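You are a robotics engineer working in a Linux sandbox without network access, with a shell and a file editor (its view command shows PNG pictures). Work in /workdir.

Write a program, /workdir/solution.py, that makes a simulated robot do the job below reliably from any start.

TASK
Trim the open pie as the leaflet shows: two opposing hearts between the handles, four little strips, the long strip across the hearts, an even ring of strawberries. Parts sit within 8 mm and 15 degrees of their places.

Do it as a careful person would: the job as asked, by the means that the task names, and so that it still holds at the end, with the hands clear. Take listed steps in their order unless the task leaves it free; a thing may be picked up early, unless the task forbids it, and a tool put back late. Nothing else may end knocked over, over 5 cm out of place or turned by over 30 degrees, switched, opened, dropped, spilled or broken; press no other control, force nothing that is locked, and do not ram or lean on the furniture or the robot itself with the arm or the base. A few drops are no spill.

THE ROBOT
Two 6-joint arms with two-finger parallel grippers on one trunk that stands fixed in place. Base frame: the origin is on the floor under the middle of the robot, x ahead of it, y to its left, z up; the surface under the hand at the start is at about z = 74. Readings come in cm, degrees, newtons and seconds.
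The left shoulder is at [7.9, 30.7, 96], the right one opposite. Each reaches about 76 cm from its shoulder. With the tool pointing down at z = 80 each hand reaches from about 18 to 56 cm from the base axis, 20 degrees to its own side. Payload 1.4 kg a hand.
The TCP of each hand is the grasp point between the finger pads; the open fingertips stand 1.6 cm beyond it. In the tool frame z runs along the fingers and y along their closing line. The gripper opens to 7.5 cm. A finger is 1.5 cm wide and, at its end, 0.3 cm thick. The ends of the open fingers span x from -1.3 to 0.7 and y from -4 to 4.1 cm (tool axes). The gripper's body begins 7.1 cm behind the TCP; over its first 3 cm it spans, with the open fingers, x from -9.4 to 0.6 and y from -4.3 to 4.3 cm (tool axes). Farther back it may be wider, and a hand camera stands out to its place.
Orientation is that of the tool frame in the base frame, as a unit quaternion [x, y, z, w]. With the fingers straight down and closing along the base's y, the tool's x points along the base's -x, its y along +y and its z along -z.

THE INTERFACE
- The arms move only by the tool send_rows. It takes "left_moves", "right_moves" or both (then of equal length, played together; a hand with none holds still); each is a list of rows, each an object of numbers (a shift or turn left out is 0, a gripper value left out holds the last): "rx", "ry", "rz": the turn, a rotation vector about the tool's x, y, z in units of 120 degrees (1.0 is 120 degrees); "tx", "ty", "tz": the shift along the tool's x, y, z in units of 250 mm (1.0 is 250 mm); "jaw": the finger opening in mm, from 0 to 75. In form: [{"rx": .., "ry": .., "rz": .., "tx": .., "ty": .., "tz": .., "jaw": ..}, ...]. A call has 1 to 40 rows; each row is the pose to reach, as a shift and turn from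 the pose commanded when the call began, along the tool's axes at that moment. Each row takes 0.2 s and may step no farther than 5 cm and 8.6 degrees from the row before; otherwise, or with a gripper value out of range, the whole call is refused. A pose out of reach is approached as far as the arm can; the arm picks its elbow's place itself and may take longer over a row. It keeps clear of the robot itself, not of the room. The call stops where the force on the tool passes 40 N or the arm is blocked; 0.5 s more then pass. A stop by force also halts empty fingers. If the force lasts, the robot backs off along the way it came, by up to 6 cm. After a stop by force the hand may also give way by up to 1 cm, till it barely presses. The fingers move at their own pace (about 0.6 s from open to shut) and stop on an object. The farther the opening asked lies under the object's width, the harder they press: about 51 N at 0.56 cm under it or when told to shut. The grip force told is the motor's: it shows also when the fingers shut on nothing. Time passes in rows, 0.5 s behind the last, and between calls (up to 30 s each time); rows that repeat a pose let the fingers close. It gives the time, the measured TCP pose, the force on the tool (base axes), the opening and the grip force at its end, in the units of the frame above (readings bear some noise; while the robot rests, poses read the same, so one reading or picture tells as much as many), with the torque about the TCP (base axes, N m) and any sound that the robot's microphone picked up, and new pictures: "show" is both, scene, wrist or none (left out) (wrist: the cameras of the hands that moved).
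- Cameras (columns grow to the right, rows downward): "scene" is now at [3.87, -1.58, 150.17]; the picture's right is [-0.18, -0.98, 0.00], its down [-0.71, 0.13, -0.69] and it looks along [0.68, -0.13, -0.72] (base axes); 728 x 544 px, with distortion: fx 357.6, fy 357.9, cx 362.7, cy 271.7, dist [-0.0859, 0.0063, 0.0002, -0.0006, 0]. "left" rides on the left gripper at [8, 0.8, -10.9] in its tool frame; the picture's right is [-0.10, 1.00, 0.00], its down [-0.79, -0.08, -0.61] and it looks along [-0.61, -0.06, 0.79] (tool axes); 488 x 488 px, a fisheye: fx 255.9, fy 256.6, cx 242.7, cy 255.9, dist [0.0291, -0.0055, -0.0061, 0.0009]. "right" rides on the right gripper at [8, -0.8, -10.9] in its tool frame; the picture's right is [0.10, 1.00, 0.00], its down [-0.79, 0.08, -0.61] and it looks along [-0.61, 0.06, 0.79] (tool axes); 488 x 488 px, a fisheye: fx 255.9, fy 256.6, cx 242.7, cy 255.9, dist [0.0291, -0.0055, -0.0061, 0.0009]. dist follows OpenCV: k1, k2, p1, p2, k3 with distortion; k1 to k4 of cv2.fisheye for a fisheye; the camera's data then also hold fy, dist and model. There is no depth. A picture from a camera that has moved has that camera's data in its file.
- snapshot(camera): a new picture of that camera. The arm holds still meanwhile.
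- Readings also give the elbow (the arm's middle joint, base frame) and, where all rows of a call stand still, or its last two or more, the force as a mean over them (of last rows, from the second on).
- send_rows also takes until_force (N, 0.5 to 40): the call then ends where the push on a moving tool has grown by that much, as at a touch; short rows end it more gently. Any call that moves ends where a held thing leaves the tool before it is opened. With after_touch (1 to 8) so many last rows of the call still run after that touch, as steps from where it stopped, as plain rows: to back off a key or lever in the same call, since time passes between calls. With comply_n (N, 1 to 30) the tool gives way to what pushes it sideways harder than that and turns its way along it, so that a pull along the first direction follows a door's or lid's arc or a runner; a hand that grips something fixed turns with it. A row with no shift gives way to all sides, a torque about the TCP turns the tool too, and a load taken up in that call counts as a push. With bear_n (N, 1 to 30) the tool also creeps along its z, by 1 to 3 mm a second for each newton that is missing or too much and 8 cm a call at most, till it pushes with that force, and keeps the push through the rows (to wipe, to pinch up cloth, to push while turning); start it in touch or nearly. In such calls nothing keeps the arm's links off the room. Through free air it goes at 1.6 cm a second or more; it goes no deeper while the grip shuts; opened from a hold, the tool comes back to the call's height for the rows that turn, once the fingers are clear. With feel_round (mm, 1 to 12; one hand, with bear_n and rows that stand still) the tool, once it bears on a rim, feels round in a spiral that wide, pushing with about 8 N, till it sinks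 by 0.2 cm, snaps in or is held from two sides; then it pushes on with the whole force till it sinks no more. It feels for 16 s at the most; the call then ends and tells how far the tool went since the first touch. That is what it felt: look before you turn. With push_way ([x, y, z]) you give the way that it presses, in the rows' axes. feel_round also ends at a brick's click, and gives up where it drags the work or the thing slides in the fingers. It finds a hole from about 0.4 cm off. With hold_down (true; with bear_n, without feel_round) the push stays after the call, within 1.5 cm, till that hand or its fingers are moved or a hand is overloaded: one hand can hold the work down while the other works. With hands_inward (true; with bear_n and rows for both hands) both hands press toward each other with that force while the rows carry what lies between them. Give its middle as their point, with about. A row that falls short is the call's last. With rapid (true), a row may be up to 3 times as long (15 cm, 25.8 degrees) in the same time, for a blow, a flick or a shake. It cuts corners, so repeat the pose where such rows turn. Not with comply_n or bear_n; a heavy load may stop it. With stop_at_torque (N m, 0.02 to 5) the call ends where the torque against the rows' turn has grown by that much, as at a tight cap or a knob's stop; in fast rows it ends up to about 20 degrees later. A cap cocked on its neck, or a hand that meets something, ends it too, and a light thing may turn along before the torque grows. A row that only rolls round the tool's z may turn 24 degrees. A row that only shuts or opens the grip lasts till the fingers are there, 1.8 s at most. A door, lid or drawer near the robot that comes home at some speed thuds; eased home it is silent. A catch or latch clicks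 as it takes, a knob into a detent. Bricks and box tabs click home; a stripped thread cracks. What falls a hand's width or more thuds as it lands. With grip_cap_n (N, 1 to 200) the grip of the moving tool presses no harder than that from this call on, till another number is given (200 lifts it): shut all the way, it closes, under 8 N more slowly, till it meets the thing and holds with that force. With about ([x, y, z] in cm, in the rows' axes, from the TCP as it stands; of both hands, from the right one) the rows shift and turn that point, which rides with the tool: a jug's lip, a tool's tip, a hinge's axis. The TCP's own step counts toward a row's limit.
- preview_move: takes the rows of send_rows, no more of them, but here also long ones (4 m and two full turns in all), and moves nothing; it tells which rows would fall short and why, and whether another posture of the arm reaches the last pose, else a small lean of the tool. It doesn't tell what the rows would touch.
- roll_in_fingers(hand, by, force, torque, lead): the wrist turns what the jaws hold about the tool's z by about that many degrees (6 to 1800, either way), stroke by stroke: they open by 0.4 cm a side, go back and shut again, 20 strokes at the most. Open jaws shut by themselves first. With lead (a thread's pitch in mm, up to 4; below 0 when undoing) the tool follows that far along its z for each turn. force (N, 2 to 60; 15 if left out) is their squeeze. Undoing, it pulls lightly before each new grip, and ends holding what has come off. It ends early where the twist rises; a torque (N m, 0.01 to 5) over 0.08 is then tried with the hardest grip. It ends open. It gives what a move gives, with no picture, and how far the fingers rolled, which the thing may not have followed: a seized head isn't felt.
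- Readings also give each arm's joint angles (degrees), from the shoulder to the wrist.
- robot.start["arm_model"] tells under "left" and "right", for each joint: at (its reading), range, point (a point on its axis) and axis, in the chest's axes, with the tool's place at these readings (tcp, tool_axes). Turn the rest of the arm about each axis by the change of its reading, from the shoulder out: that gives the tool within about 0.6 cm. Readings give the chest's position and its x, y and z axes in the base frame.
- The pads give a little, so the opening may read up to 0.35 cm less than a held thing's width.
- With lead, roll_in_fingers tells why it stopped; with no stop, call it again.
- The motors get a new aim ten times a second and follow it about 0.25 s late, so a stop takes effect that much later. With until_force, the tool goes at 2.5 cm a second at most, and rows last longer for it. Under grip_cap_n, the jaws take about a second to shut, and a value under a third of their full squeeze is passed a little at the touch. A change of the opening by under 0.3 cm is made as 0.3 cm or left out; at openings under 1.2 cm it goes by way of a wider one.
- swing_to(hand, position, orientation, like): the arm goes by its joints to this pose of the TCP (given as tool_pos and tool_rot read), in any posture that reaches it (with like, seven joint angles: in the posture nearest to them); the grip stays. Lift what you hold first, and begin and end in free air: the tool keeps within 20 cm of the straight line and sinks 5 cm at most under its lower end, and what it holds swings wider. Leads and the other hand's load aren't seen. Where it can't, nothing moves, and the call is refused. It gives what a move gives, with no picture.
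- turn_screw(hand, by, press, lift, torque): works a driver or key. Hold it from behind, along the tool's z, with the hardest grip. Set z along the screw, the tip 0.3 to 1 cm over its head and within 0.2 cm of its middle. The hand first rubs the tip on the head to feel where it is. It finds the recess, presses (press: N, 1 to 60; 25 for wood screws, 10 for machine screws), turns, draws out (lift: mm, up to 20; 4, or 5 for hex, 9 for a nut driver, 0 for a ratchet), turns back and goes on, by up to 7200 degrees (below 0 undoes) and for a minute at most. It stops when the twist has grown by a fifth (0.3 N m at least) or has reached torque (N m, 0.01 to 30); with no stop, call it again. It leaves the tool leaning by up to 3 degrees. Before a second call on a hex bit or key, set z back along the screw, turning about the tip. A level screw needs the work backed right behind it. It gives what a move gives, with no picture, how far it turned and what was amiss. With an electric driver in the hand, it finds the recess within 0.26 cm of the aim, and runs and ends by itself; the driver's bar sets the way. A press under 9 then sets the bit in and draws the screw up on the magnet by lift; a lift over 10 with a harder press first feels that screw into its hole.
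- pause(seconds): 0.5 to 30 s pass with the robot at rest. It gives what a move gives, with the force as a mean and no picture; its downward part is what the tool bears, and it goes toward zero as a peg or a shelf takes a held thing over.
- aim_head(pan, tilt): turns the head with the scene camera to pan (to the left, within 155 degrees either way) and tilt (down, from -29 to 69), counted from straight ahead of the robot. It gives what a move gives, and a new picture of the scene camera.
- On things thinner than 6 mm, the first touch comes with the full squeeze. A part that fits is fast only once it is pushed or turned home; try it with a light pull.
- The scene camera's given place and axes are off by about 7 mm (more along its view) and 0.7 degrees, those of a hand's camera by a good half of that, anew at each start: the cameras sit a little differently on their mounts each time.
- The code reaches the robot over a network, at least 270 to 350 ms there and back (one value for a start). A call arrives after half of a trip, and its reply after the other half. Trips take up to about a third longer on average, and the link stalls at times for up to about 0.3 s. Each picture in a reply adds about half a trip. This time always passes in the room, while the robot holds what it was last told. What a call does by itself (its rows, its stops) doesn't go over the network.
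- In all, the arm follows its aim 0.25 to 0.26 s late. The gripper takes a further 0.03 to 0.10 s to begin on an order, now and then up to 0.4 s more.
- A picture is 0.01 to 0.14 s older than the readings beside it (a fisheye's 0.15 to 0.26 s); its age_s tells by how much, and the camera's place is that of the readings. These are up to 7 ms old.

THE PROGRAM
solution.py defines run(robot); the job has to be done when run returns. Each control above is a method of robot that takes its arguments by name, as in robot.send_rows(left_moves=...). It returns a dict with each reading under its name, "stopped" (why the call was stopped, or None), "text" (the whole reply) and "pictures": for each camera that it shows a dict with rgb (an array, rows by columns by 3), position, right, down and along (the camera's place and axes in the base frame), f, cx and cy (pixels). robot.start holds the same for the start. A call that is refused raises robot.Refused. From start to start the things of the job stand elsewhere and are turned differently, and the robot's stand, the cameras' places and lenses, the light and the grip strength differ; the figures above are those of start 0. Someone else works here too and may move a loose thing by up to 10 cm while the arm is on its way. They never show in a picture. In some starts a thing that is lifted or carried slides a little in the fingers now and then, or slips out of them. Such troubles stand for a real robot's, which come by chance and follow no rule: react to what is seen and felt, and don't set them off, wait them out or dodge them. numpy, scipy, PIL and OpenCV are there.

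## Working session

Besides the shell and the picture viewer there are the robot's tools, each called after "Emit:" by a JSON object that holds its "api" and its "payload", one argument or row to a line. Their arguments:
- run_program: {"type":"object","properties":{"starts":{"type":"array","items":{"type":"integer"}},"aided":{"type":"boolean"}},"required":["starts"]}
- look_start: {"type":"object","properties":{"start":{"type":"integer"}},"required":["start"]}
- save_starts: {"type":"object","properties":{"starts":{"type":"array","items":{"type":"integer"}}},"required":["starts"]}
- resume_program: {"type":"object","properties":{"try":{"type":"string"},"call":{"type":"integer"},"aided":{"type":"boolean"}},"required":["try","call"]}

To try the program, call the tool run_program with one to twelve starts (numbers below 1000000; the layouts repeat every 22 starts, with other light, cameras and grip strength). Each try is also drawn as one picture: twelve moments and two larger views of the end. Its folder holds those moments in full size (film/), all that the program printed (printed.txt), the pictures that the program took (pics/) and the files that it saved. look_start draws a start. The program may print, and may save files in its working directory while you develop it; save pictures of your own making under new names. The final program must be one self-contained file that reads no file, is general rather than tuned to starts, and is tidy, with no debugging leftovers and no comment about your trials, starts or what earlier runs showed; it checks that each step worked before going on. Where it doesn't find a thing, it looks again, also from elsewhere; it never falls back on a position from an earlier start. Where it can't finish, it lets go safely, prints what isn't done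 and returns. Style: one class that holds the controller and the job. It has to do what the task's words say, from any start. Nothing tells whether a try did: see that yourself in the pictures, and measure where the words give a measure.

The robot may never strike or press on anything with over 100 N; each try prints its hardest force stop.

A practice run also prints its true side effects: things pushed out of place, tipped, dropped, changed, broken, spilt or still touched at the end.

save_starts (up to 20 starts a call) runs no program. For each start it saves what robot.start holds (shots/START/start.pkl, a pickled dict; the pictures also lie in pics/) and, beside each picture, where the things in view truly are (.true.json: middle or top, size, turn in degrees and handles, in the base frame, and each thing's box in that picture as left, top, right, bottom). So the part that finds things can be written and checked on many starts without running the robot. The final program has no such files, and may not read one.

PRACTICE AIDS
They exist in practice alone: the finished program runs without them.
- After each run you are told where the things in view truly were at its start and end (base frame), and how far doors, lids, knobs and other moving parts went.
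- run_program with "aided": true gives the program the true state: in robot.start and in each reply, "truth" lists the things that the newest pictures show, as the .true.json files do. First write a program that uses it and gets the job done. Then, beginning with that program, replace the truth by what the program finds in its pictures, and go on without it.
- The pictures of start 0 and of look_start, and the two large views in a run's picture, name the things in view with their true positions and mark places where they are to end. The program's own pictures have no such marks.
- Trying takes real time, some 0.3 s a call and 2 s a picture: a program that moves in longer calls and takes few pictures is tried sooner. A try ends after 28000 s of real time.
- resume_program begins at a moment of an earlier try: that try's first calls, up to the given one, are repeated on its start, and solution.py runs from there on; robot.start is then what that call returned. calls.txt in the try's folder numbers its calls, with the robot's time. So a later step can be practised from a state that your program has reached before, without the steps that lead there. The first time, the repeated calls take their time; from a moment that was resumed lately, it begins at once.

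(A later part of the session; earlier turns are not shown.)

```bash
cd /workdir; cat src/p5_job.py; cat dev/build.py dev/devlog.py dev/off.py dev/show.py
```

```text
    # ---- Handling the parts ----

    def pick(self, move):
        """Take a thing in the planned hold, steering by the hand's camera."""
        hand, thing, hold = move.hand, move.thing, move.hold

        def target():
            pose = max(alike(thing.kind, self.pose(thing)), key=lambda pose: np.sum(pose[:3, :3] * move.start[:3, :3]))
            change = unrigid(inverse(move.start) @ pose)
            if thing.lost or length(change[:3]) > 1.5 or length(change[3:]) > 20:
                raise Trouble(f"a {thing.kind} is not where it was")
            return pose @ hold.tool

        self.make_way_for(hand)
        self.travel(hand, self.joints_for(hand, raised(target(), HOVER)), jaw=hold.jaw, look=True)
        if not np.isfinite(self.pose_costs(hand, target()[None], hold.jaw - 0.3, self.heights([thing]))[0]):
            raise Trouble(f"there is no room to take a {thing.kind} this way")
        self.come_down(hand, target, 2.5 if thing.kind == "berry" else 1.5)
        self.set_jaw(hand, 0.0)
        if not -0.6 < self.jaw(hand) - hold.width < 0.4:
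            self.suppose(thing, self.pose(thing), [0.5, 0.5, 0.05, 0.3, 0.3, 10.0])
            self.set_jaw(hand, hold.jaw)
            raise Trouble(f"the fingers did not get a {thing.kind} properly")
        self.arms[hand].held = Record(thing=thing, seat=inverse(hold.tool), width=self.jaw(hand), jaw=hold.jaw)
        self.suppose(thing, inverse(hold.tool), SEATED, hand)
        thing.place = None
        self.rise(hand, look=True)

    def check_grip(self, hand):
        held = self.arms[hand].held
        if self.jaw(hand) < 0.5 * held.width:
            self.let_go(hand, spread=(1.5, 30.0))
            held.thing.lost = True
            raise Trouble(f"a {held.thing.kind} slipped out of the fingers")

    def let_go(self, hand, spread=(0.3, 5.0)):
        held = self.arms[hand].held
        pose, self.arms[hand].held = self.pose(held.thing), None
        self.suppose_resting(held.thing, pose[:3, 3], self.yaw(held.thing, pose),
                             held.thing.kind == "berry" and pose[Z, Z] < 0.8, spread)
        self.set_jaw(hand, min(max(held.jaw, self.jaw(hand) + 0.8), 7.5))

    def put(self, hand, goal):
        """Set the held thing down in a pose, steering by the hand's camera. A pose on the pie rides with it."""
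        held, pie, on_pie = self.arms[hand].held, self.pose(self.pie), self.on_pie(goal[:3, 3])

        def target():
            self.check_grip(hand)
            moved = self.pose(self.pie) @ inverse(pie) if on_pie else np.eye(4)
            if on_pie and (self.pie.lost or length(apply(moved, goal[None, :3, 3])[0] - goal[:3, 3]) > 2.0):
                raise Trouble("the pie is not where it was")
            return raised(moved @ goal @ inverse(self.local_pose(held.thing)), 0.05)

        self.travel(hand, self.joints_for(hand, raised(target(), HOVER)), look=True)
        self.come_down(hand, target, 1.2)
        self.let_go(hand)
        self.rise(hand, look=True)

    def put_away(self, hand):
        """Set the held thing down on the easiest free spot."""
        held = self.arms[hand].held
        poses = self.free_spots(held.thing, LYING_TILT * (self.pose(held.thing)[Z, Z] < 0.3)).reshape(-1, 4, 4)
        costs = self.pose_costs(hand, poses @ inverse(held.seat), held.jaw, self.heights())
        self.put(hand, poses[np.argmin(costs + 0.02 * length(poses[:, :3, 3] - self.position(held.thing)))])

    def recover(self, hand):
        """After trouble: get the hand up and empty."""
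        for _ in range(3):
            try:
                if self.arms[hand].held:
                    self.check_grip(hand)
                tips = apply(self.tool_pose(hand), hand_points(self.jaw(hand))[0])
                if clearance(tips, self.heights()[0]) < HOVER - 1:
                    self.rise(hand, look=True)
                if self.arms[hand].held:
                    self.put_away(hand)
                return
            except (Trouble, self.robot.Refused) as trouble:
                print("Trouble:", trouble)

    def carry_out(self, move):
        try:
            self.pick(move)
            self.put(move.hand, move.goal)
        except (Trouble, self.robot.Refused) as trouble:
            print("Trouble:", trouble)
            move.thing.setbacks += 1
            self.recover(move.hand)

    # ---- Sliding the pie ----

    def pie_frame(self):
        """The pie's pose with y along its handles and x away from the robot."""
        return max(self.pose(self.pie) @ turn(Z, np.array([90.0, 270.0])), key=lambda pose: pose[X, X])

    def hooks(self, distance):
        """Poses in the pie's frame in which the shut fingers stand ready at the handles to slide it that far."""
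        frame, hooks, way = self.pie_frame(), {}, np.sign(distance)
        maps = self.heights(without=[part for part in self.parts if not self.is_on_pie(part)])
        inward, tilt = combinations(np.arange(0.0, 50.0, 8.0), np.arange(20.0, 56.0, 3.0))
        for hand in HANDS:
            tools = (shift([-way * (3.05 + HOOK_GAP), SIDE[hand] * 14.5, HANDLE - TABLE - 0.2])
                     @ hand_turn(-SIDE[hand] * inward, tilt) @ shift([-0.7, 0, 0.7] if way < 0 else [1.1, 0, -0.9]))
            costs = sum(self.awkwardness(hand, raised(frame @ shift([along, 0, 0]) @ tools, above))
                        for along in (0.0, distance + way * HOOK_GAP) for above in (0.0, HOVER))
            room = clearance(apply(frame @ tools, hand_points(0.0)[1]), maps[0])
            costs += np.where(room < -0.15, np.inf, (inward / 30) ** 2)
            if not np.isfinite(costs.min()):
                return None
            hooks[hand] = tools[np.argmin(costs)]
        return hooks

    def is_on_pie(self, part):
        return part.origin is not None and self.on_pie(self.position(part))

    def swept(self, distance, hooks=None):
        """The points that the pie, and the hands that slide it, pass through."""
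        points = [revolved([(0.0, 11.2), (1.6, 12.1), (3.2, 12.9)], 90), apply(turn(Z, 90), np.vstack(HANDLE_SHAPES))]
        points += [apply(hook, np.vstack(hand_points(0.0))) for hook in (hooks or {}).values()]
        along = np.linspace(0.2, 1.0, 30)[:, None] * [distance, 0, 0]
        starts = [apply(self.pie_frame(), hand) for hand in points[2:]]
        return np.vstack([apply(self.pie_frame() @ shift(along), np.vstack(points)).reshape(-1, 3), *starts])

    def in_the_way(self, distance, hooks):
        swept = self.swept(distance, hooks)
        return [part for part in self.resting() if not part.lost and not self.is_on_pie(part)
                and clearance(swept, self.heights(only=[part])[1]) < 0.3]

    def slide_pie(self, distance):
        """Slide the pie away from the robot by its handles, or toward it, with a finger at each."""
        hooks, way = self.hooks(distance), np.sign(distance)
        for hand in HANDS:
            self.travel(hand, self.joints_for(hand, raised(self.pie_frame() @ hooks[hand], HOVER)), jaw=3.0, look=True)
            self.set_jaw(hand, 0.0)
        if self.pie.lost or self.in_the_way(distance, hooks):
            raise Trouble("the pie's way is not clear")
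        for hand in HANDS:
            self.come_down(hand, lambda: self.pie_frame() @ hooks[hand], 3.0)
        frame, before = self.pie_frame(), self.pose(self.pie)
        try:
            self.drag(frame, hooks, distance + way * HOOK_GAP)
        finally:
            done = max(min(self.advance(hand, frame, hooks[hand], way) for hand in HANDS) - HOOK_GAP, 0.0)
            moved = frame @ shift([way * done, 0, 0]) @ inverse(frame)
            self.suppose(self.pie, moved @ before, [1.0, 1.0, 0.02, 0.02, 0.02, 5.0])
            self.take_along(before)
            for clear in ([0.0, 0.0, 0.0], -way * HOOK_GAP * frame[:3, X], [0.0, 0.0, HOVER]):
                self.send({hand: self.line(hand, shift(clear) @ self.tool_pose(hand)) for hand in HANDS}, pace=0.5)
        for hand in HANDS:
            self.reach(hand, raised(self.tool_pose(hand), 3.0), jaw=4.0, look=True)

    def advance(self, hand, frame, hook, way):
        return way * (inverse(frame) @ self.tool_pose(hand) - hook)[X, 3]

    def drag(self, frame, hooks, distance):
        """Move both hooks along the frame's x in short steps, each with just the force that it takes.
        A pulling finger slopes over the handle, so it also bears down, lest it ride up."""
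        way, forces, done, step, stalls = np.sign(distance), dict.fromkeys(HANDS, 0.0), 0.0, HOOK_GAP, 0
        bearing_down = {hand: np.tan(max(np.arccos(-hook[Z, Z]) - 0.45, 0.0)) * (way < 0) for hand, hook in hooks.items()}
        while done < abs(distance) - 0.5 and stalls < 6:
            aim = min(done + step, abs(distance))
            self.send({hand: self.line(hand, frame @ shift([way * aim, 0, 0]) @ hooks[hand]) for hand in HANDS}, pace=0.25,
                      pushes={hand: forces[hand] * frame[:3, :3] @ [way, 0, -bearing_down[hand]] for hand in HANDS})
            got = {hand: self.advance(hand, frame, hooks[hand], way) for hand in HANDS}
            for hand in HANDS:
                forces[hand] = np.clip(forces[hand] + np.clip(3.0 * (aim - got[hand]), -1.5, 1.5), 0.0, 11.0)
            progress, done = min(got.values()) - done, min(got.values())
            step, stalls = np.clip(1.5 * progress, 0.6, 3.0), (stalls + 1) * (progress < 0.3)

    def pull_needed(self):
        """How far the pie should come so that both hands can work all over it, as far as the boards allow."""
        frame = self.pie_frame()
        boards = cv2.dilate(self.ground, disc(1.2 / CELL))
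        for distance in np.arange(0.0, -28.0, -1.0):
            middle, further = apply(frame, np.array([[distance, 0, 0], [distance - 1, 0, 0]]))
            reaches = [length((middle - arm_base(hand))[:2]) for hand in HANDS]
            front = further[:2] + circle(11.0, 72)[20:53]
            if max(reaches) < 52 or further[X] < 41 or boards[cells(front)].max() > TABLE + 0.1:
                break
        return distance if distance < -3 and self.hooks(distance) else 0.0

    def fetch_pie(self):
        """Bring the pie within easy reach, after clearing its way."""
        for _ in range(16):
            distance = self.pull_needed()
            if not distance:
                break
            hooks, lane = self.hooks(distance), np.zeros(MAP_SHAPE, np.uint8)
            draw(lane, self.swept(distance, hooks), 1)
            self.reserved, blockers = lane > 0, self.in_the_way(distance, hooks)
            try:
                if blockers:
                    move = self.move_aside(blockers)
                    if move is None:
                        break
                    self.carry_out(move)
                else:
                    self.slide_pie(distance)
            except (Trouble, self.robot.Refused) as trouble:
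                print("Trouble:", trouble)
                for hand in HANDS:
                    self.recover(hand)
            if self.pie.lost:
                self.search("pie")
        self.reserved[:] = False

    # ---- The job ----

    def goals(self, index):
        """The poses that are right for a place of the design."""
        kind, along, across, yaw = DESIGN[index]
        pie = self.pose(self.pie)
        floor = FILLING + PASTRY_THICKNESS * (kind == "long strip")
        return alike(kind, resting_pose(kind, (pie @ [along, across, 0, 1])[:2], floor, bearing(pie[:3, X]) + yaw))

    def miss(self, part, index):
        """How far a part is from a place: in cm, and in degrees."""
        errors = unrigid(inverse(self.goals(index)) @ self.pose(part))
        return length(errors[0, :3]), (90.0 * self.is_lying(part) if part.kind == "berry" else length(errors[:, 3:]).min())

    def open_places(self):
        """Match the parts that lie right with their places, and give the places that are left, in their order."""
        for part in self.resting():
            slack, part.place = 1.0 + 0.4 * (part.place is not None or part.setbacks > 2), None
            for index in (index for index, (kind, *_) in enumerate(DESIGN) if kind == part.kind and not part.lost):
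                distance, angle = self.miss(part, index)
                if distance < 0.45 * slack and angle < 8.0 * slack:
                    part.place = index
        places = set(range(len(DESIGN))) - {part.place for part in self.parts}
        kinds = [kind for kind, *_ in DESIGN]
        return sorted(places, key=lambda index: (kinds.index(kinds[index]), -self.goals(index)[0, X, 3]))

    def next_move(self, places):
        """The move that best serves the first of the open places, or another of its kind."""
        kind = DESIGN[places[0]][0]
        loose = [part for part in self.resting() if part.place is None and not part.lost]
        parts = [part for part in loose if part.kind == kind]
        strays = [part for part in loose if self.is_on_pie(part)]
        if any(part.kind != kind for part in strays):
            return self.move_aside(strays)
        parts = strays or parts
        standing = [part for part in parts if not self.is_lying(part)]
        places = [index for index in places if DESIGN[index][0] == kind]
        if strays:
            places.sort(key=lambda index: self.miss(strays[0], index)[0])
        for index in places[:3] if standing else ():
            move = self.best_move(standing, lambda part: self.goals(index))
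            if move:
                return move
        lying = [part for part in parts if self.is_lying(part)]
        move = self.best_move(lying, lambda part: self.free_spots(part, RIGHTING_LEAN)[:, 0])
        neighbours = [other for other in loose if any(0 < length(self.position(other) - self.position(part)) < 8 for part in parts)]
        return move or self.move_aside(neighbours)

    def trim(self):
        """Fill the open places one by one, until a last look finds them all filled."""
        checked, searches = False, 0
        for _ in range(70):
            places = self.open_places()
            move = self.next_move(places) if places and not self.pie.lost else None
            if move:
                self.carry_out(move)
                checked = False
            elif not places and not checked:
                self.inspect()
                checked = True
            elif places and searches < 6:
                self.search("pie" if self.pie.lost else DESIGN[places[0]][0])
                searches += 1
            else:
                break

    def inspect(self):
        middle = self.position(self.pie) + [0, 0, FILLING - TABLE]
        for twist in (-30.0, 30.0):
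            self.look_at(self.nearer_hand(middle), middle, twist)

    def run(self):
        try:
            self.get_bearings()
            self.fetch_pie()
            self.trim()
        except (Trouble, self.robot.Refused) as trouble:
            print("Trouble:", trouble)
        for hand in HANDS:
            self.recover(hand)
        self.park()
        left = range(len(DESIGN)) if self.pie.origin is None else self.open_places()
        print("Not done: " + ", ".join(DESIGN[index][0] for index in left) if left else "The pie is trimmed.")


def run(robot):
    PieTrimmer(robot).run()
import sys,glob
core=''.join(open(f).read() for f in sorted(glob.glob('/workdir/src/p?_*.py')))
mode=sys.argv[1] if len(sys.argv)>1 else 'dev'
if mode!='final':
    core+='\nVERBOSE, STOP = %r, %r\n'%('v' in sys.argv[2:],mode)+open('/workdir/dev/devlog.py').read()
compile(core,'solution.py','exec')
open('/workdir/solution.py','w').write(core); print(mode,len(core.splitlines()),'lines')


import pickle, time, traceback, os
np.set_printoptions(precision=2, suppress=True, linewidth=200)
NAME = {'thick pastry heart': 'heart', 'little pastry strip': 'little strip', 'long pastry strip': 'long strip', 'hulled strawberry': 'berry', 'open strawberry pie': 'pie'}


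def plain(x):
    if isinstance(x, Record):
        return {'__rec__': id(x), **{k: plain(v) for k, v in x.__dict__.items()}}
    if isinstance(x, dict):
        return {k: plain(v) for k, v in x.items()}
    if isinstance(x, list):
        return [plain(v) for v in x]
    return x


class Dev(PieTrimmer):
    n = 0
    stage = ''
    maps = None

    def say(self, *a):
        print('%3d %5.1f' % (self.n, self.reading['t']), *a, flush=True)

    def name(self, t):
        return 'pie' if t is self.pie else '%s%d' % (t.kind.replace(' ', '_'), self.parts.index(t))

    def call(self, control, **a):
        self.n += 1
        super().call(control, **a)
        self.calls = getattr(self, 'calls', [])
        self.calls.append(dict(n=self.n, control=control, stage=self.stage, cmd={h: self.arms[h].command.copy() for h in HANDS}, hands=[h for h in HANDS if h + '_moves' in a],
                               r={k: v for k, v in self.reading.items() if k != 'pictures'}))
        if self.reading['stopped']:
            self.say('STOPPED', self.reading['stopped'])

    def dump(self, name):
        d = {k: v for k, v in self.__dict__.items() if k not in ('robot', 'calls', 'ground', 'table', 'clutter', 'reserved', 'maps')}
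        d['reading'] = dict(self.reading, pictures={c: {k: v for k, v in p.items() if k != 'rgb'} for c, p in self.reading['pictures'].items()})
        d['maps'] = [cv2.imencode('.png', m.astype(np.uint8))[1] for m in (self.ground > 74.1, self.table, self.clutter, self.reserved)]
        pickle.dump(plain(d), open(name, 'wb'))

    def study(self, view):
        self.dump('s%03d_%s.pkl' % (self.n, view.camera))
        before = [t.lost for t in (self.pie, *self.parts)]
        cam = self.camera_pose(view)
        t0 = time.process_time()
        super().study(view)
        now = self.camera_pose(view)
        ch = [('-' if t.lost else '+') + self.name(t) for t, b in zip((self.pie, *self.parts), before) if t.lost != b]
        held = view.camera != 'scene' and self.arms[view.camera].held
        self.say('   look', view.camera, self.stage, '%.1fs' % (time.process_time() - t0), 'cam', unrigid(inverse(cam) @ now), 'seen', sum(t.seen == self.looks for t in self.parts), 'pie' * (self.pie.seen == self.looks), *ch,
                 *(('held', held.thing.seen == self.looks, self.state[held.thing.slots]) if held else ()))

    def truth_of(self, t):
        T = [x for x in self.reading.get('truth') or [] if NAME.get(x['name']) == t.kind]
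        if T:
            x = min(T, key=lambda x: length(self.position(t)[:2] - x['centre'][:2]))
            return 'true %s yaw %s tilt %s' % (x['centre'], x['yaw'], x['tilt'])
        return ''

    def reach(self, hand, pose, **o):
        super().reach(hand, pose, **o)
        if VERBOSE:
            self.say('      reach err', self.tool_pose(hand)[:3, 3] - pose[:3, 3], unrigid(inverse(pose) @ self.tool_pose(hand))[3:], 'F', self.reading[hand + '_ft_force'])

    def settle(self, hand, pose):
        super().settle(hand, pose)
        self.say('     settled', self.tool_pose(hand)[:3, 3] - pose[:3, 3])

    def set_jaw(self, hand, jaw):
        super().set_jaw(hand, jaw)
        self.say('     jaw', round(jaw, 2), self.jaw(hand), self.reading[hand + '_grip_force'])

    def pick(self, m):
        tool = m.start @ m.hold.tool
        tilt = lambda p: np.degrees(np.arccos(-p[2, 2]))
        self.say('PICK', self.name(m.thing), m.hand, 'cost %.1f' % m.cost, 'at', m.start[:3, 3], 'lying' * int(m.start[2, 2] < .8), 'to', m.goal[:3, 3], 'tilt %.0f/%.0f' % (tilt(tool), tilt(m.goal @ m.hold.tool)), 'w', m.hold.width, 'jaw %.1f' % m.hold.jaw, 'q', self.joints_for(m.hand, tool).round())
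        self.stage = 'pick'
        super().pick(m)

    def put(self, hand, goal):
        t = self.arms[hand].held.thing
        self.stage = 'put'
        super().put(hand, goal)
        i = min((i for i, d in enumerate(DESIGN) if d[0] == t.kind), key=lambda i: self.miss(t, i)[0])
        self.say('PUT', self.name(t), 'seen' if t.seen == self.looks else 'LOST' if t.lost else 'UNSEEN', self.position(t), 'yaw %.0f' % self.yaw(t), 'lying' * int(self.is_lying(t)), 'off', self.position(t) - goal[:3, 3], 'miss %d %.2f %.0f' % (i, *self.miss(t, i)) if self.is_on_pie(t) else '', self.truth_of(t))
        self.stage = ''

    def slide_pie(self, d):
        self.say('SLIDE', d, self.position(self.pie), self.yaw(self.pie))
        self.stage = 'slide'
        super().slide_pie(d)
        self.stage = ''
        self.say('SLID', self.position(self.pie), self.yaw(self.pie), self.pie.lost, self.truth_of(self.pie))

    def send(self, paths, **o):
        super().send(paths, **o)
        if o.get('pushes'):
            self.say('      loaded', *[(self.tool_pose(h)[:3, 3], (self.arms[h].command - self.joints(h)).round(1), o['pushes'][h].round(1)) for h in paths])

    def search(self, kind):
        self.say('SEARCH', kind)
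        super().search(kind)

    def world(self):
        for t in (self.pie, *self.parts):
            self.say('  ', self.name(t), 'LOST' * t.lost, *((self.position(t), 'yaw %.0f' % self.yaw(t), 'lying' * int(self.is_lying(t)), t.place, '%.2f %.0f' % self.miss(t, t.place) if t.place is not None else '') if t.origin is not None else ()))

    def get_bearings(self):
        super().get_bearings()
        self.world()
        self.dump('world.pkl')
        if STOP == 'bearings':
            raise Trouble('stop')

    def fetch_pie(self):
        super().fetch_pie()
        if STOP == 'fetch':
            raise Trouble('stop')

    def run(self):
        t0 = time.time()
        try:
            super().run()
        except Exception:
            traceback.print_exc()
            print(traceback.format_exc())
        self.world()
        self.dump('end.pkl')
        pickle.dump(self.calls, open('calls.pkl', 'wb'))
        print('real %.0f s, cpu %.0f s' % (time.time() - t0, time.process_time()))


def run(robot):
    import contextlib, sys
    with open('log.txt', 'w') as f, contextlib.redirect_stdout(f):
        Dev(robot).run()
    L = open('log.txt').read().splitlines()
    print('\n'.join(x[:110] for x in L if x.startswith(('Trouble', 'Not done', 'The pie', 'real', 'Traceback')))[-900:])
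import sys,pickle,time,json,glob,os; sys.path.insert(0,'/workdir/dev')
import lib
exec(''.join(open(f).read() for f in sorted(glob.glob('/workdir/src/p?_*.py')))+'\nVERBOSE,STOP=False,""\n'+open('/workdir/dev/devlog.py').read())
def overlay(c,view,k=2,gain=1.25):
    im=cv2.resize(np.ascontiguousarray(view.lens['rgb']),None,fx=k,fy=k,interpolation=cv2.INTER_CUBIC).astype(float)*gain
    im[cv2.resize(view.hidden,None,fx=k,fy=k,interpolation=0)>0]+=[0,0,40]
    cam=c.camera_pose(view); L=[t for t in (c.pie,*c.parts) if t.origin is not None]
    if view.camera!='scene': L.append(Record(kind='fingers',origin=np.eye(4),hand=view.camera,seen=c.looks,lost=False))
    for t in L:
        rel=inverse(cam)@c.pose(t)
        if unit(rel[:3,3])[2]<.2: continue
        col=(0,255,0) if t.seen==c.looks else (255,0,255) if t.lost else (255,255,0)
        if t.kind=='berry' and c.is_lying(t) and t.seen==c.looks: col=(0,255,255)
        for P,N,*_ in c.edges_of(view,t,inverse(rel)[:3,3]):
            for u,v in (project(view.lens,apply(rel,P))+.5)*k:
                if 0<=u<im.shape[1]-1 and 0<=v<im.shape[0]-1: im[int(v):int(v)+1+(k>1),int(u):int(u)+1+(k>1)]=col
    return im if view.camera=='scene' else im[::-1,::-1]
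def mapim(c):
    im=np.zeros(MAP_SHAPE+(3,)); im[c.table]=110; im[c.ground>74.1]=(200,200,120); im[c.clutter]=(60,60,200)
    for t in (c.pie,*c.parts):
        if t.origin is not None: draw(im,apply(c.pose(t),SHAPES[t.kind]),(255,0,255) if t.lost else (0,255,255) if t.kind=='berry' and c.is_lying(t) else (200,0,0) if t.kind in('berry','pie') else (255,255,255))
    return im[::-1,::-1]
def unplain(x,memo):
    if isinstance(x,dict):
        if '__rec__' in x:
            if x['__rec__'] not in memo: memo[x['__rec__']]=Record(**{k:unplain(v,memo) for k,v in x.items() if k!='__rec__'})
            return memo[x['__rec__']]
        return {k:unplain(v,memo) for k,v in x.items()}
    if isinstance(x,list): return [unplain(v,memo) for v in x]
    return x
def restore(path,cls=None):
    d=unplain(pickle.load(open(path,'rb')),{}); c=object.__new__(cls or PieTrimmer); c.__dict__.update(d)
    g,c.table,c.clutter,c.reserved=[cv2.imdecode(m,0)>0 for m in d['maps']]; c.ground=np.where(g,BOARD,TABLE).astype(np.float32)
    return c
def rundir(tag):
    return sorted(glob.glob('/workdir/runs/'+(tag if '_' in tag else '*_start'+tag)))[-1]
def step(tag,n,cam='*',cls=None):
    "controller before the study of call n, and its view"
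    d=rundir(tag); f=glob.glob('%s/s%03d_%s.pkl'%(d,n,cam))[0]; cam=f.split('_')[-1][:-4]; c=restore(f,cls); p=c.reading['pictures'][cam]
    best=None
    for g in glob.glob('%s/pics/*_%s.json'%(d,cam)):
        j=json.load(open(g)); e=length(np.array(j['position'])-p['position'])+length(np.array(j['along'])-p['along'])+abs(j['age_s']-p['age_s'])
        if best is None or e<best[0]: best=e,g
    p['rgb']=cv2.imread(best[1][:-4]+'png')[:,:,::-1].copy()
    return c,c.make_view(cam,p)
def looks(tag): return [(int(os.path.basename(f)[1:].split('_')[0]),f.split('_')[-1][:-4]) for f in sorted(glob.glob(rundir(tag)+'/s[0-9]*.pkl'),key=lambda f:int(os.path.basename(f)[1:].split('_')[0]))]
def grid(ims,w):
    h=max(i.shape[0] for i in ims); v=max(i.shape[1] for i in ims); ims=[np.pad(i,((0,h-i.shape[0]),(0,v-i.shape[1]),(0,0))) for i in ims]; ims+=[0*ims[0]]*(-len(ims)%w)
    return np.vstack([np.hstack(ims[i:i+w]) for i in range(0,len(ims),w)])
from off import *
# show.py RUN k n1 n2 ... : redo the study of these calls and draw the overlays (k: zoom; negative: crop round the fingers)
k=int(sys.argv[2]); ims=[]
for n in sys.argv[3:]:
    c,v=step(sys.argv[1],int(n.rstrip('lr')),{'l':'left','r':'right'}.get(n[-1],'*')); c.study(v); im=overlay(c,v,abs(k))
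    if k<0 and v.camera!='scene': im=im[150*-k:370*-k,135*-k:355*-k]
    im=np.ascontiguousarray(im); cv2.putText(im,n,(5,20),0,.7,(255,255,0),2); ims.append(im)
lib.save('a',grid(ims,max(1,min(len(ims),2000//ims[0].shape[1]))))
```

View /workdir/start0/pics/000_scene.png

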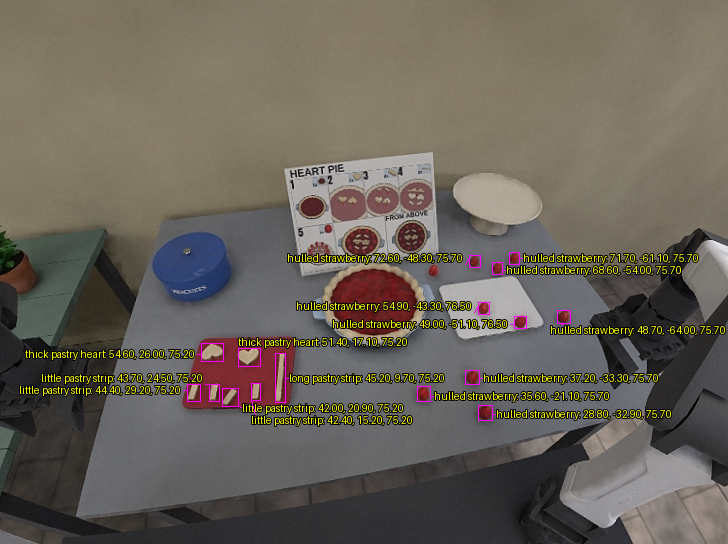

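```bash
cd /workdir; nproc; ls runs | tail -8; grep -n -E "SLID|loaded|STOPPED|Trouble" runs/015_start0/log.txt | sed 's/array//g; s/  */ /g' | cut -c1-230 | head -40; echo; grep -n -E "SLID|loaded|STOPPED|Trouble" runs/015_start3/log.txt | sed 's/array//g; s/  */ /g' | cut -c1-230 | head -42
```

```text
2
011_start8
011_start9
012_start0
013_start0
014_start1
014_start2
015_start0
015_start3
43: 28 106.7 SLIDE -21.0 [ 62.27 -14.96 74.01] 89.30446280281353
52: 40 143.4 loaded (([66.93, -0.68, 78.31]), ([-0.6, -0.9, 0.5, 0.8, 0. , -0.2]), ([0., 0., 0.])) (([ 66.52, -29.62, 77.74]), ([-0.2, -1.3, 1.3, -0.3, -0.5, 0.2]), ([0., 0., 0.]))
53: 41 145.5 loaded (([66.7 , -0.78, 78.37]), ([-0.9, -0. , 0.3, 3.8, 1. , -0.5]), ([-1.5, 0. , -0.8])) (([ 66.42, -29.63, 77.8 ]), ([-0.2, -0.3, -0.3, 3. , -0.5, -0.3]), ([-1.3, 0. , -0.2]))
54: 42 147.6 loaded (([66.64, -0.85, 78.29]), ([-1.1, 0.1, 0.5, 4.7, 1.2, -0.4]), ([-2.9, 0. , -1.5])) (([ 66.3 , -29.58, 77.81]), ([ 0.4, -0.2, 0.1, 4.3, -0.5, -0.1]), ([-2.8, 0. , -0.4]))
55: 43 149.6 loaded (([66.5 , -0.8 , 78.27]), ([-1.5, 1.1, 0.8, 7.2, 2.3, -0.4]), ([-4.4, 0.1, -2.3])) (([ 66.19, -29.56, 77.79]), ([ 0.4, 0. , 1.4, 5.6, -0.5, 0.3]), ([-4.2, 0.1, -0.7]))
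56: 44 151.6 loaded (([66.46, -0.81, 78.3 ]), ([-1.8, 1.2, 1.4, 7.7, 2.5, -0.6]), ([-5.8, 0.1, -3. ])) (([ 66.04, -29.56, 77.78]), ([ 0.4, 0.5, 1.3, 7.3, -0.5, 0.3]), ([-5.5, 0.1, -0.9]))
57: 45 153.6 loaded (([66.23, -0.86, 78.24]), ([-2. , 2. , 2.3, 9.3, 3.7, -0.8]), ([-7.3, 0.1, -3.7])) (([ 65.79, -29.59, 77.9 ]), ([ 0.4, 0.8, 1.3, 7.4, -0.6, 0.3]), ([-6.9, 0.1, -1.1]))
58: 46 156.0 STOPPED stopped in row 5 (left hand): the arm was blocked (hand on something outside); the commanded pose is now the measured one
59:Trouble: stopped in row 5 (left hand): the arm was blocked (hand on something outside); the commanded pose is now the measured one
62: 51 167.7 SLIDE -20.0 [ 61.78 -14.95 74.02] 89.3505344118658
71: 64 197.0 loaded (([66.25, -0.87, 78.4 ]), ([-0.4, -1. , 0.7, 0.1, 0.1, -0.4]), ([0., 0., 0.])) (([ 65.99, -29.49, 77.87]), ([ 0.2, -1. , 0.2, 0.2, 0.4, 0.4]), ([0., 0., 0.]))
72: 65 199.1 loaded (([65.94, -0.81, 78.55]), ([-0.8, -0.5, 0.5, 2.8, 1. , -0.6]), ([-1. , 0. , -0.5])) (([ 65.89, -29.49, 78.05]), ([ 0.2, -1. , 0.8, 2.3, 0.3, 0.1]), ([-1. , 0. , -0.2]))
73: 66 201.1 loaded (([65.9 , -0.81, 78.4 ]), ([-1. , 2.3, 0.2, 3.6, 1.7, -0.7]), ([-2.5, 0. , -1.3])) (([ 65.9 , -29.41, 78.02]), ([ 0.1, 1.5, 0.1, 4.1, -0.5, -0.2]), ([-2.5, 0. , -0.4]))
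74: 67 203.1 loaded (([65.82, -0.91, 78.41]), ([-1.1, 2.7, 0.6, 4.4, 2.2, -0.9]), ([-3.6, 0. , -1.8])) (([ 65.8 , -29.47, 77.9 ]), ([-0.2, 1.6, 0.8, 5.1, -0.2, 0.1]), ([-4. , 0. , -0.7]))
75: 68 204.9 loaded (([65.74, -0.87, 78.24]), ([-1.2, 2.8, 1.6, 5.5, 2.5, -1. ]), ([-4.4, 0.1, -2.3])) (([ 65.73, -29.51, 77.95]), ([-0.2, 0.3, 1.2, 7.1, 0.5, -0.5]), ([-5.5, 0.1, -0.9]))
76: 69 207.1 loaded (([65.78, -0.9 , 78.31]), ([-1.6, 2.8, 1.7, 6.1, 2.9, -0.9]), ([-5.2, 0.1, -2.7])) (([ 65.56, -29.54, 77.92]), ([-0.1, 0.6, 1.4, 7.9, 0.4, -0.5]), ([-7. , 0.1, -1.1]))
77: 70 208.8 loaded (([65.53, -0.9 , 78.38]), ([-1.8, 1.7, 1.8, 8.1, 3.3, -0.9]), ([-6.4, 0.1, -3.3])) (([ 65.15, -29.55, 77.88]), ([-0.1, 1.1, 1.9, 8.9, 0.3, -0.5]), ([-8.3, 0.1, -1.3]))
80: 75 220.7 SLID [ 61.51 -14.99 74.02] 88.71325053772988 False 
81: 75 220.7 SLIDE -20.0 [ 61.51 -14.99 74.02] 88.71325053772988
90: 87 249.0 loaded (([66.1 , -1.01, 78.28]), ([-0.4, -1.4, 1.5, -0.7, -0.1, -0.2]), ([0., 0., 0.])) (([ 65.59, -29.47, 77.99]), ([ 0.3, -1. , 0.5, -0. , -0.4, 0.3]), ([0., 0., 0.]))
91: 88 251.1 loaded (([65.89, -0.94, 78.44]), ([-0.7, -0.9, 1.1, 1.7, 0.5, -0.3]), ([-0.9, 0. , -0.5])) (([ 65.5 , -29.58, 77.98]), ([-0.3, -0.9, 0.7, 2.4, -0.4, 0.1]), ([-1.2, 0. , -0.1]))
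92: 89 253.1 loaded (([65.83, -0.93, 78.31]), ([-0.9, 2. , 0.5, 3. , 1.8, -0.4]), ([-2.4, 0.1, -1.3])) (([ 65.47, -29.62, 77.89]), ([-0.2, 1.1, 0.9, 3.5, -0.2, -0.2]), ([-2.7, 0.1, -0.3]))
93: 90 255.1 loaded (([65.76, -0.9 , 78.25]), ([-1.1, 0.4, 1.1, 4.7, 2.2, -0.8]), ([-3.4, 0.1, -1.8])) (([ 65.4 , -29.6 , 77.98]), ([ 0.4, -0.1, 1.1, 5.6, 0.2, 0.3]), ([-4.2, 0.1, -0.5]))
94: 91 257.0 loaded (([65.69, -1.02, 78.34]), ([-1.3, 0.8, 1.2, 5.9, 2.4, -0.9]), ([-4.3, 0.1, -2.2])) (([ 65.24, -29.57, 77.89]), ([ 0.4, 0.4, 0.9, 7.4, -0.5, 0.3]), ([-5.7, 0.1, -0.6]))
95: 92 258.8 loaded (([65.51, -0.97, 78.26]), ([-1.5, 1.2, 1.1, 7.2, 2.7, -0.9]), ([-5.2, 0.1, -2.7])) (([ 64.95, -29.57, 77.93]), ([ 0.4, 0.6, 1.6, 7.8, -0.5, 0.3]), ([-7. , 0.2, -0.8]))
96: 93 260.7 loaded (([65.36, -0.99, 78.32]), ([-1.7, 1.3, 1.6, 8.2, 2.3, -0.8]), ([-6. , 0.1, -3.1])) (([ 64.57, -29.59, 77.96]), ([ 0.4, 1. , 1.5, 8.9, -0.6, 0.3]), ([-7.9, 0.2, -0.9]))
99: 98 272.1 SLID [ 61.1 -14.98 74.03] 87.91439948922435 False 
100: 98 272.1 SLIDE -20.0 [ 61.1 -14.98 74.03] 87.91439948922435
109:108 297.1 loaded (([65.95, -0.97, 78.32]), ([-0.4, -1.2, 0.6, 0.2, -0.3, -0.3]), ([0., 0., 0.])) (([ 64.93, -29.61, 77.98]), ([ 0.3, -1.2, 0.8, -0.4, 0.4, -0.1]), ([0., 0., 0.]))
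110:109 299.2 loaded (([65.66, -0.92, 78.57]), ([-0.7, -0.8, 0.8, 2.2, 0.5, -0.5]), ([-1. , 0. , -0.5])) (([ 64.79, -29.64, 78.08]), ([ 0.2, -0.8, 0.4, 2.6, 0.1, 0.2]), ([-1.1, 0. , -0.1]))
111:110 301.2 loaded (([65.51, -1.04, 78.41]), ([-0.7, 2.1, -0.2, 3.7, 1.6, -0.4]), ([-2.5, 0.1, -1.1])) (([ 64.74, -29.61, 77.97]), ([ 0.2, 1.5, 0.2, 3.9, -0.6, 0.2]), ([-2.6, 0.1, -0.3]))
112:111 303.0 loaded (([65.51, -1.05, 78.49]), ([-0.8, 2.3, 0.4, 4.3, 1.9, -0.4]), ([-3.4, 0.1, -1.5])) (([ 64.72, -29.61, 78.03]), ([ 0.2, 1.7, 1.1, 5.4, -0.7, 0.2]), ([-4.1, 0.1, -0.4]))
113:112 305.1 loaded (([65.42, -1.02, 78.32]), ([-0.8, 2.5, 0.8, 5. , 2.2, -0.4]), ([-4.4, 0.2, -2. ])) (([ 64.6 , -29.61, 77.88]), ([ 0.2, 2.2, 1. , 7.1, -0.8, 0.2]), ([-5.6, 0.2, -0.6]))
114:113 307.0 loaded (([65.34, -0.99, 78.44]), ([-0.9, 1.3, 0.7, 7.3, 2.1, -0.3]), ([-5.2, 0.2, -2.3])) (([ 64.42, -29.58, 78. ]), ([ 0.1, 0.7, 1.2, 8.5, -0.7, 0.1]), ([-7. , 0.3, -0.8]))
115:114 309.0 loaded (([65.3 , -1.04, 78.4 ]), ([-1.7, 3.2, 1. , 7.7, 2.3, -0.4]), ([-6.1, 0.2, -2.8])) (([ 64.1 , -29.61, 77.92]), ([ 0.2, 1.3, 1.2, 9.7, -0.8, -0.2]), ([-8.2, 0.3, -0.9]))
118:119 320.3 SLID [ 60.8 -14.98 74.04] 87.02106423201573 False 
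119:119 320.3 SLIDE -19.0 [ 60.8 -14.98 74.04] 87.02106423201573
128:130 347.1 loaded (([65.83, -1.01, 78.42]), ([-0.3, -1. , 0.3, 0.5, -0.2, -0.4]), ([0., 0., 0.])) (([ 64.38, -29.59, 78.01]), ([ 0.3, -1. , 0.4, -0.1, -0.5, 0.3]), ([0., 0., 0.]))
129:131 349.2 loaded (([65.41, -0.82, 78.7 ]), ([-0.7, -0.3, 0. , 2.5, 0.2, -0.6]), ([-0.9, 0. , -0.5])) (([ 64.22, -29.58, 78.13]), ([ 0.2, -0.9, 0.5, 2.3, -0.5, 0.2]), ([-1. , 0.1, -0.1]))
130:132 351.2 loaded (([65.34, -0.83, 78.52]), ([-0.9, 2.5, -0.3, 3.4, 1.4, -0.5]), ([-2.4, 0.1, -1.3])) (([ 64.17, -29.58, 78.02]), ([ 0.3, 1.8, -0.3, 4.4, -0.5, 0.2]), ([-2.5, 0.1, -0.3]))

31: 19 77.7 SLIDE -18.0 [61.54 -6.37 74.01] 88.32222503886126
40: 31 116.3 loaded (([66.46, 7.91, 78.22]), ([-0.5, -0.8, 0.6, 0.7, -0.4, -0.3]), ([0., 0., 0.])) (([ 65.68, -21.1 , 77.96]), ([ 0.4, -1. , 0.9, 0.2, 0. , 0.1]), ([0., 0., 0.]))
41: 32 118.4 loaded (([66.33, 7.86, 78.12]), ([-0.6, -0.4, 0.7, 3.3, 0.1, -0.2]), ([-1.5, 0. , -0.5])) (([ 65.59, -21.06, 77.93]), ([ 0.5, -0.5, 0.7, 3. , -0.8, 0.2]), ([-1.5, 0. , -0.2]))
42: 33 120.5 loaded (([66.29, 7.85, 78.09]), ([-0.8, -0.1, 0.7, 4.5, 1.1, 0. ]), ([-3. , 0.1, -1. ])) (([ 65.51, -21.03, 77.93]), ([ 0.6, -0.1, 0.9, 4.5, -1. , 0.1]), ([-3. , 0.1, -0.5]))
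43: 34 122.3 loaded (([66.19, 7.84, 78.14]), ([-1. , 0.4, 1.7, 5.9, 1.1, -0.4]), ([-4.5, 0.1, -1.5])) (([ 65.45, -21.07, 77.85]), ([ 0.8, 0.1, 1.3, 6. , -1.1, 0. ]), ([-4.5, 0.1, -0.7]))
44: 35 124.2 loaded (([66.12, 7.86, 78.12]), ([-1.2, 0.9, 1.8, 7.5, 2.2, -0.4]), ([-5.9, 0.2, -1.9])) (([ 65.29, -21.07, 77.78]), ([ 0.9, 0.5, 1.3, 7.5, -1.5, -0. ]), ([-6. , 0.2, -1. ]))
45: 36 126.3 loaded (([65.8 , 7.82, 78.04]), ([-1.3, 1.3, 2.3, 8.2, 2.3, -0.5]), ([-7.2, 0.2, -2.4])) (([ 65.08, -21.01, 77.83]), ([ 1. , 0.8, 1.8, 8.4, -1.6, 0.1]), ([-7.3, 0.2, -1.2]))
46: 37 128.3 loaded (([65.4 , 7.89, 78.05]), ([-1.3, 1.9, 1.9, 9.1, 2.3, -0.4]), ([-8.1, 0.2, -2.7])) (([ 64.6 , -21. , 77.87]), ([ 1. , 1.4, 1.6, 9.1, -1.7, 0.3]), ([-8.4, 0.2, -1.4]))
47: 38 130.4 loaded (([65.05, 7.87, 78.09]), ([-1.5, 1.6, 2.5, 9. , 2.9, -0.5]), ([-8.4, 0.2, -2.8])) (([ 64.12, -21.07, 77.82]), ([ 1.2, 1.1, 2.4, 8.6, -1.7, 0.3]), ([-8.8, 0.2, -1.4]))
48: 39 132.2 loaded (([64.54, 7.88, 78.12]), ([-1.6, 2.4, 2.4, 10.3, 2.9, -0.6]), ([-9.5, 0.3, -3.1])) (([ 63.49, -21.1 , 77.9 ]), ([ 1.2, 1.8, 2. , 9.3, -1.9, 0.1]), ([-9.5, 0.3, -1.5]))
49: 40 134.3 loaded (([63.94, 7.89, 78.11]), ([-1.6, 2.3, 2.7, 9.9, 2.5, -0.7]), ([-9.7, 0.3, -3.2])) (([ 63.06, -21.1 , 77.98]), ([ 1.2, 1.3, 2.9, 7.8, -2. , 0.1]), ([-9.1, 0.3, -1.5]))
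50: 41 136.9 STOPPED stopped in row 6 (left hand): the arm was blocked (hand on something outside); the commanded pose is now the measured one
51:Trouble: stopped in row 6 (left hand): the arm was blocked (hand on something outside); the commanded pose is now the measured one
53: 45 145.8 SLIDE -16.0 [58.93 -6.28 74.02] 88.41318734823022
62: 59 177.0 loaded (([63.82, 7.96, 78.02]), ([-0.4, -1.1, 0.7, 0.2, -0.2, -0.1]), ([0., 0., 0.])) (([ 63.04, -20.96, 77.67]), ([ 0.3, -1.2, 0.7, 0.2, 0.2, 0.1]), ([0., 0., 0.]))
63: 60 179.1 loaded (([63.77, 7.96, 78.03]), ([-0.7, -1. , 0.9, 2.6, 0.8, -0.3]), ([-1.3, 0. , -0.3])) (([ 62.96, -20.94, 77.85]), ([ 0.5, -0.9, 1. , 2.1, -0.6, 0.4]), ([-1.3, 0. , -0.1]))
64: 61 181.1 loaded (([63.66, 7.92, 77.93]), ([-0.8, 1.5, 0.3, 4.1, 1. , -0.3]), ([-2.8, 0.1, -0.6])) (([ 62.82, -20.97, 77.72]), ([ 0.6, 1.3, -0. , 3.5, -0.7, 0.4]), ([-2.8, 0.1, -0.2]))
65: 62 183.0 loaded (([63.59, 7.92, 77.97]), ([-1. , 0. , 1. , 5.8, 1.8, -0.5]), ([-4.3, 0.1, -0.9])) (([ 62.77, -21. , 77.78]), ([ 0.7, -0.2, 1.2, 4.8, -0.8, 0.3]), ([-4. , 0.1, -0.2]))
66: 63 185.1 loaded (([63.49, 7.97, 77.99]), ([-1.2, 0.3, 1.2, 6.6, 1.9, -0.2]), ([-5.8, 0.1, -1.3])) (([ 62.59, -20.9 , 77.83]), ([ 0.8, 0.4, 0.8, 6.5, -1.4, 0.3]), ([-5.4, 0.1, -0.3]))
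67: 64 186.9 loaded (([63.17, 7.95, 78.03]), ([-1.4, 1.1, 1.5, 8. , 2.5, -0. ]), ([-7.3, 0.2, -1.6])) (([ 62.48, -20.95, 77.79]), ([ 0.9, 1.8, 1.2, 6.2, -1.6, 0.4]), ([-6.4, 0.2, -0.4]))
68: 65 188.8 loaded (([62.71, 7.98, 77.93]), ([-1.3, 1.2, 1.8, 8.3, 2.6, -0.6]), ([-8.1, 0.2, -1.8])) (([ 62.04, -20.99, 77.82]), ([ 1. , 0.7, 1.6, 7.1, -1.8, 0.5]), ([-7.4, 0.2, -0.4]))
69: 66 190.7 loaded (([62.23, 8.04, 77.94]), ([-1.4, 1.1, 2.3, 7.5, 2.9, -0.5]), ([-8.4, 0.2, -1.8])) (([ 61.58, -20.96, 77.82]), ([ 1.1, 0.5, 2.2, 7.1, -1.8, 0.5]), ([-7.9, 0.2, -0.4]))
70: 67 192.8 loaded (([61.66, 7.95, 78.07]), ([-1.4, 1.4, 2.2, 7.7, 2.5, -0.6]), ([-8.6, 0.2, -1.9])) (([ 60.83, -21.07, 77.86]), ([ 1.1, 1. , 2. , 7.3, -1.5, 0.5]), ([-8.5, 0.2, -0.5]))
71: 68 194.9 loaded (([60.75, 8.02, 78.12]), ([-1.5, 1.5, 2.1, 8.1, 2.6, -0.6]), ([-8.7, 0.2, -1.9])) (([ 60.08, -21. , 77.97]), ([ 1.2, 0.7, 2.7, 6.9, -2.2, 0.6]), ([-8.3, 0.2, -0.5]))
72: 69 197.0 loaded (([59.7 , 8.12, 78.21]), ([-1.6, 1.6, 2.4, 7.9, 2.6, -0.8]), ([-8.9, 0.2, -1.9])) (([ 58.91, -21.01, 78.05]), ([ 1.3, 1.1, 2.4, 7.6, -2.1, 0.6]), ([-8.9, 0.2, -0.5]))
73: 70 199.3 loaded (([58.12, 8.1 , 78.21]), ([-1.5, 1.7, 2.2, 8.8, 3.2, -1. ]), ([-9.2, 0.2, -2. ])) (([ 57.32, -20.97, 78.12]), ([ 1.2, 1.3, 2.4, 7.8, -1.8, 0.7]), ([-9. , 0.2, -0.5]))
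74: 71 201.8 loaded (([55.98, 8.22, 78.24]), ([-1.7, 1.5, 3. , 8.5, 3.2, -0.9]), ([-9.6, 0.2, -2.1])) (([ 55.1 , -20.95, 78.13]), ([ 1.2, 1.2, 2.9, 7.7, -2.2, 0.8]), ([-9.3, 0.2, -0.5]))
75: 72 204.4 loaded (([52.83, 8.37, 78.19]), ([-1.8, 2.1, 2.6, 8.7, 3.4, -0.9]), ([-10.3, 0.3, -2.2])) (([ 52.12, -20.9 , 78.15]), ([ 1.3, 1.5, 3. , 7.5, -2.5, 1. ]), ([-9.7, 0.2, -0.5]))
76: 73 207.1 loaded (([49.88, 8.42, 78.2 ]), ([-1.7, 1.8, 2.6, 8.6, 3.7, -1.1]), ([-9.8, 0.2, -2.1])) (([ 49.36, -20.87, 78.24]), ([ 1.3, 1.4, 3.1, 7.8, -2.5, 0.8]), ([-9.4, 0.2, -0.5]))
77: 74 209.8 loaded (([47.61, 8.57, 78.26]), ([-1.8, 1.7, 2.5, 9. , 4.4, -1.1]), ([-9.8, 0.2, -2.1])) (([ 46.86, -20.81, 78.3 ]), ([ 1.4, 1.7, 3.3, 8.2, -3.4, 0.8]), ([-10.1, 0.3, -0.6]))
80: 79 221.2 SLID [43.86 -5.97 74.04] 88.58946544331249 False 
95:Trouble: a heart is not where it was
102:Trouble: the fingers did not get a heart properly
110:Trouble: the fingers did not get a heart properly
118:Trouble: the fingers did not get a heart properly
```

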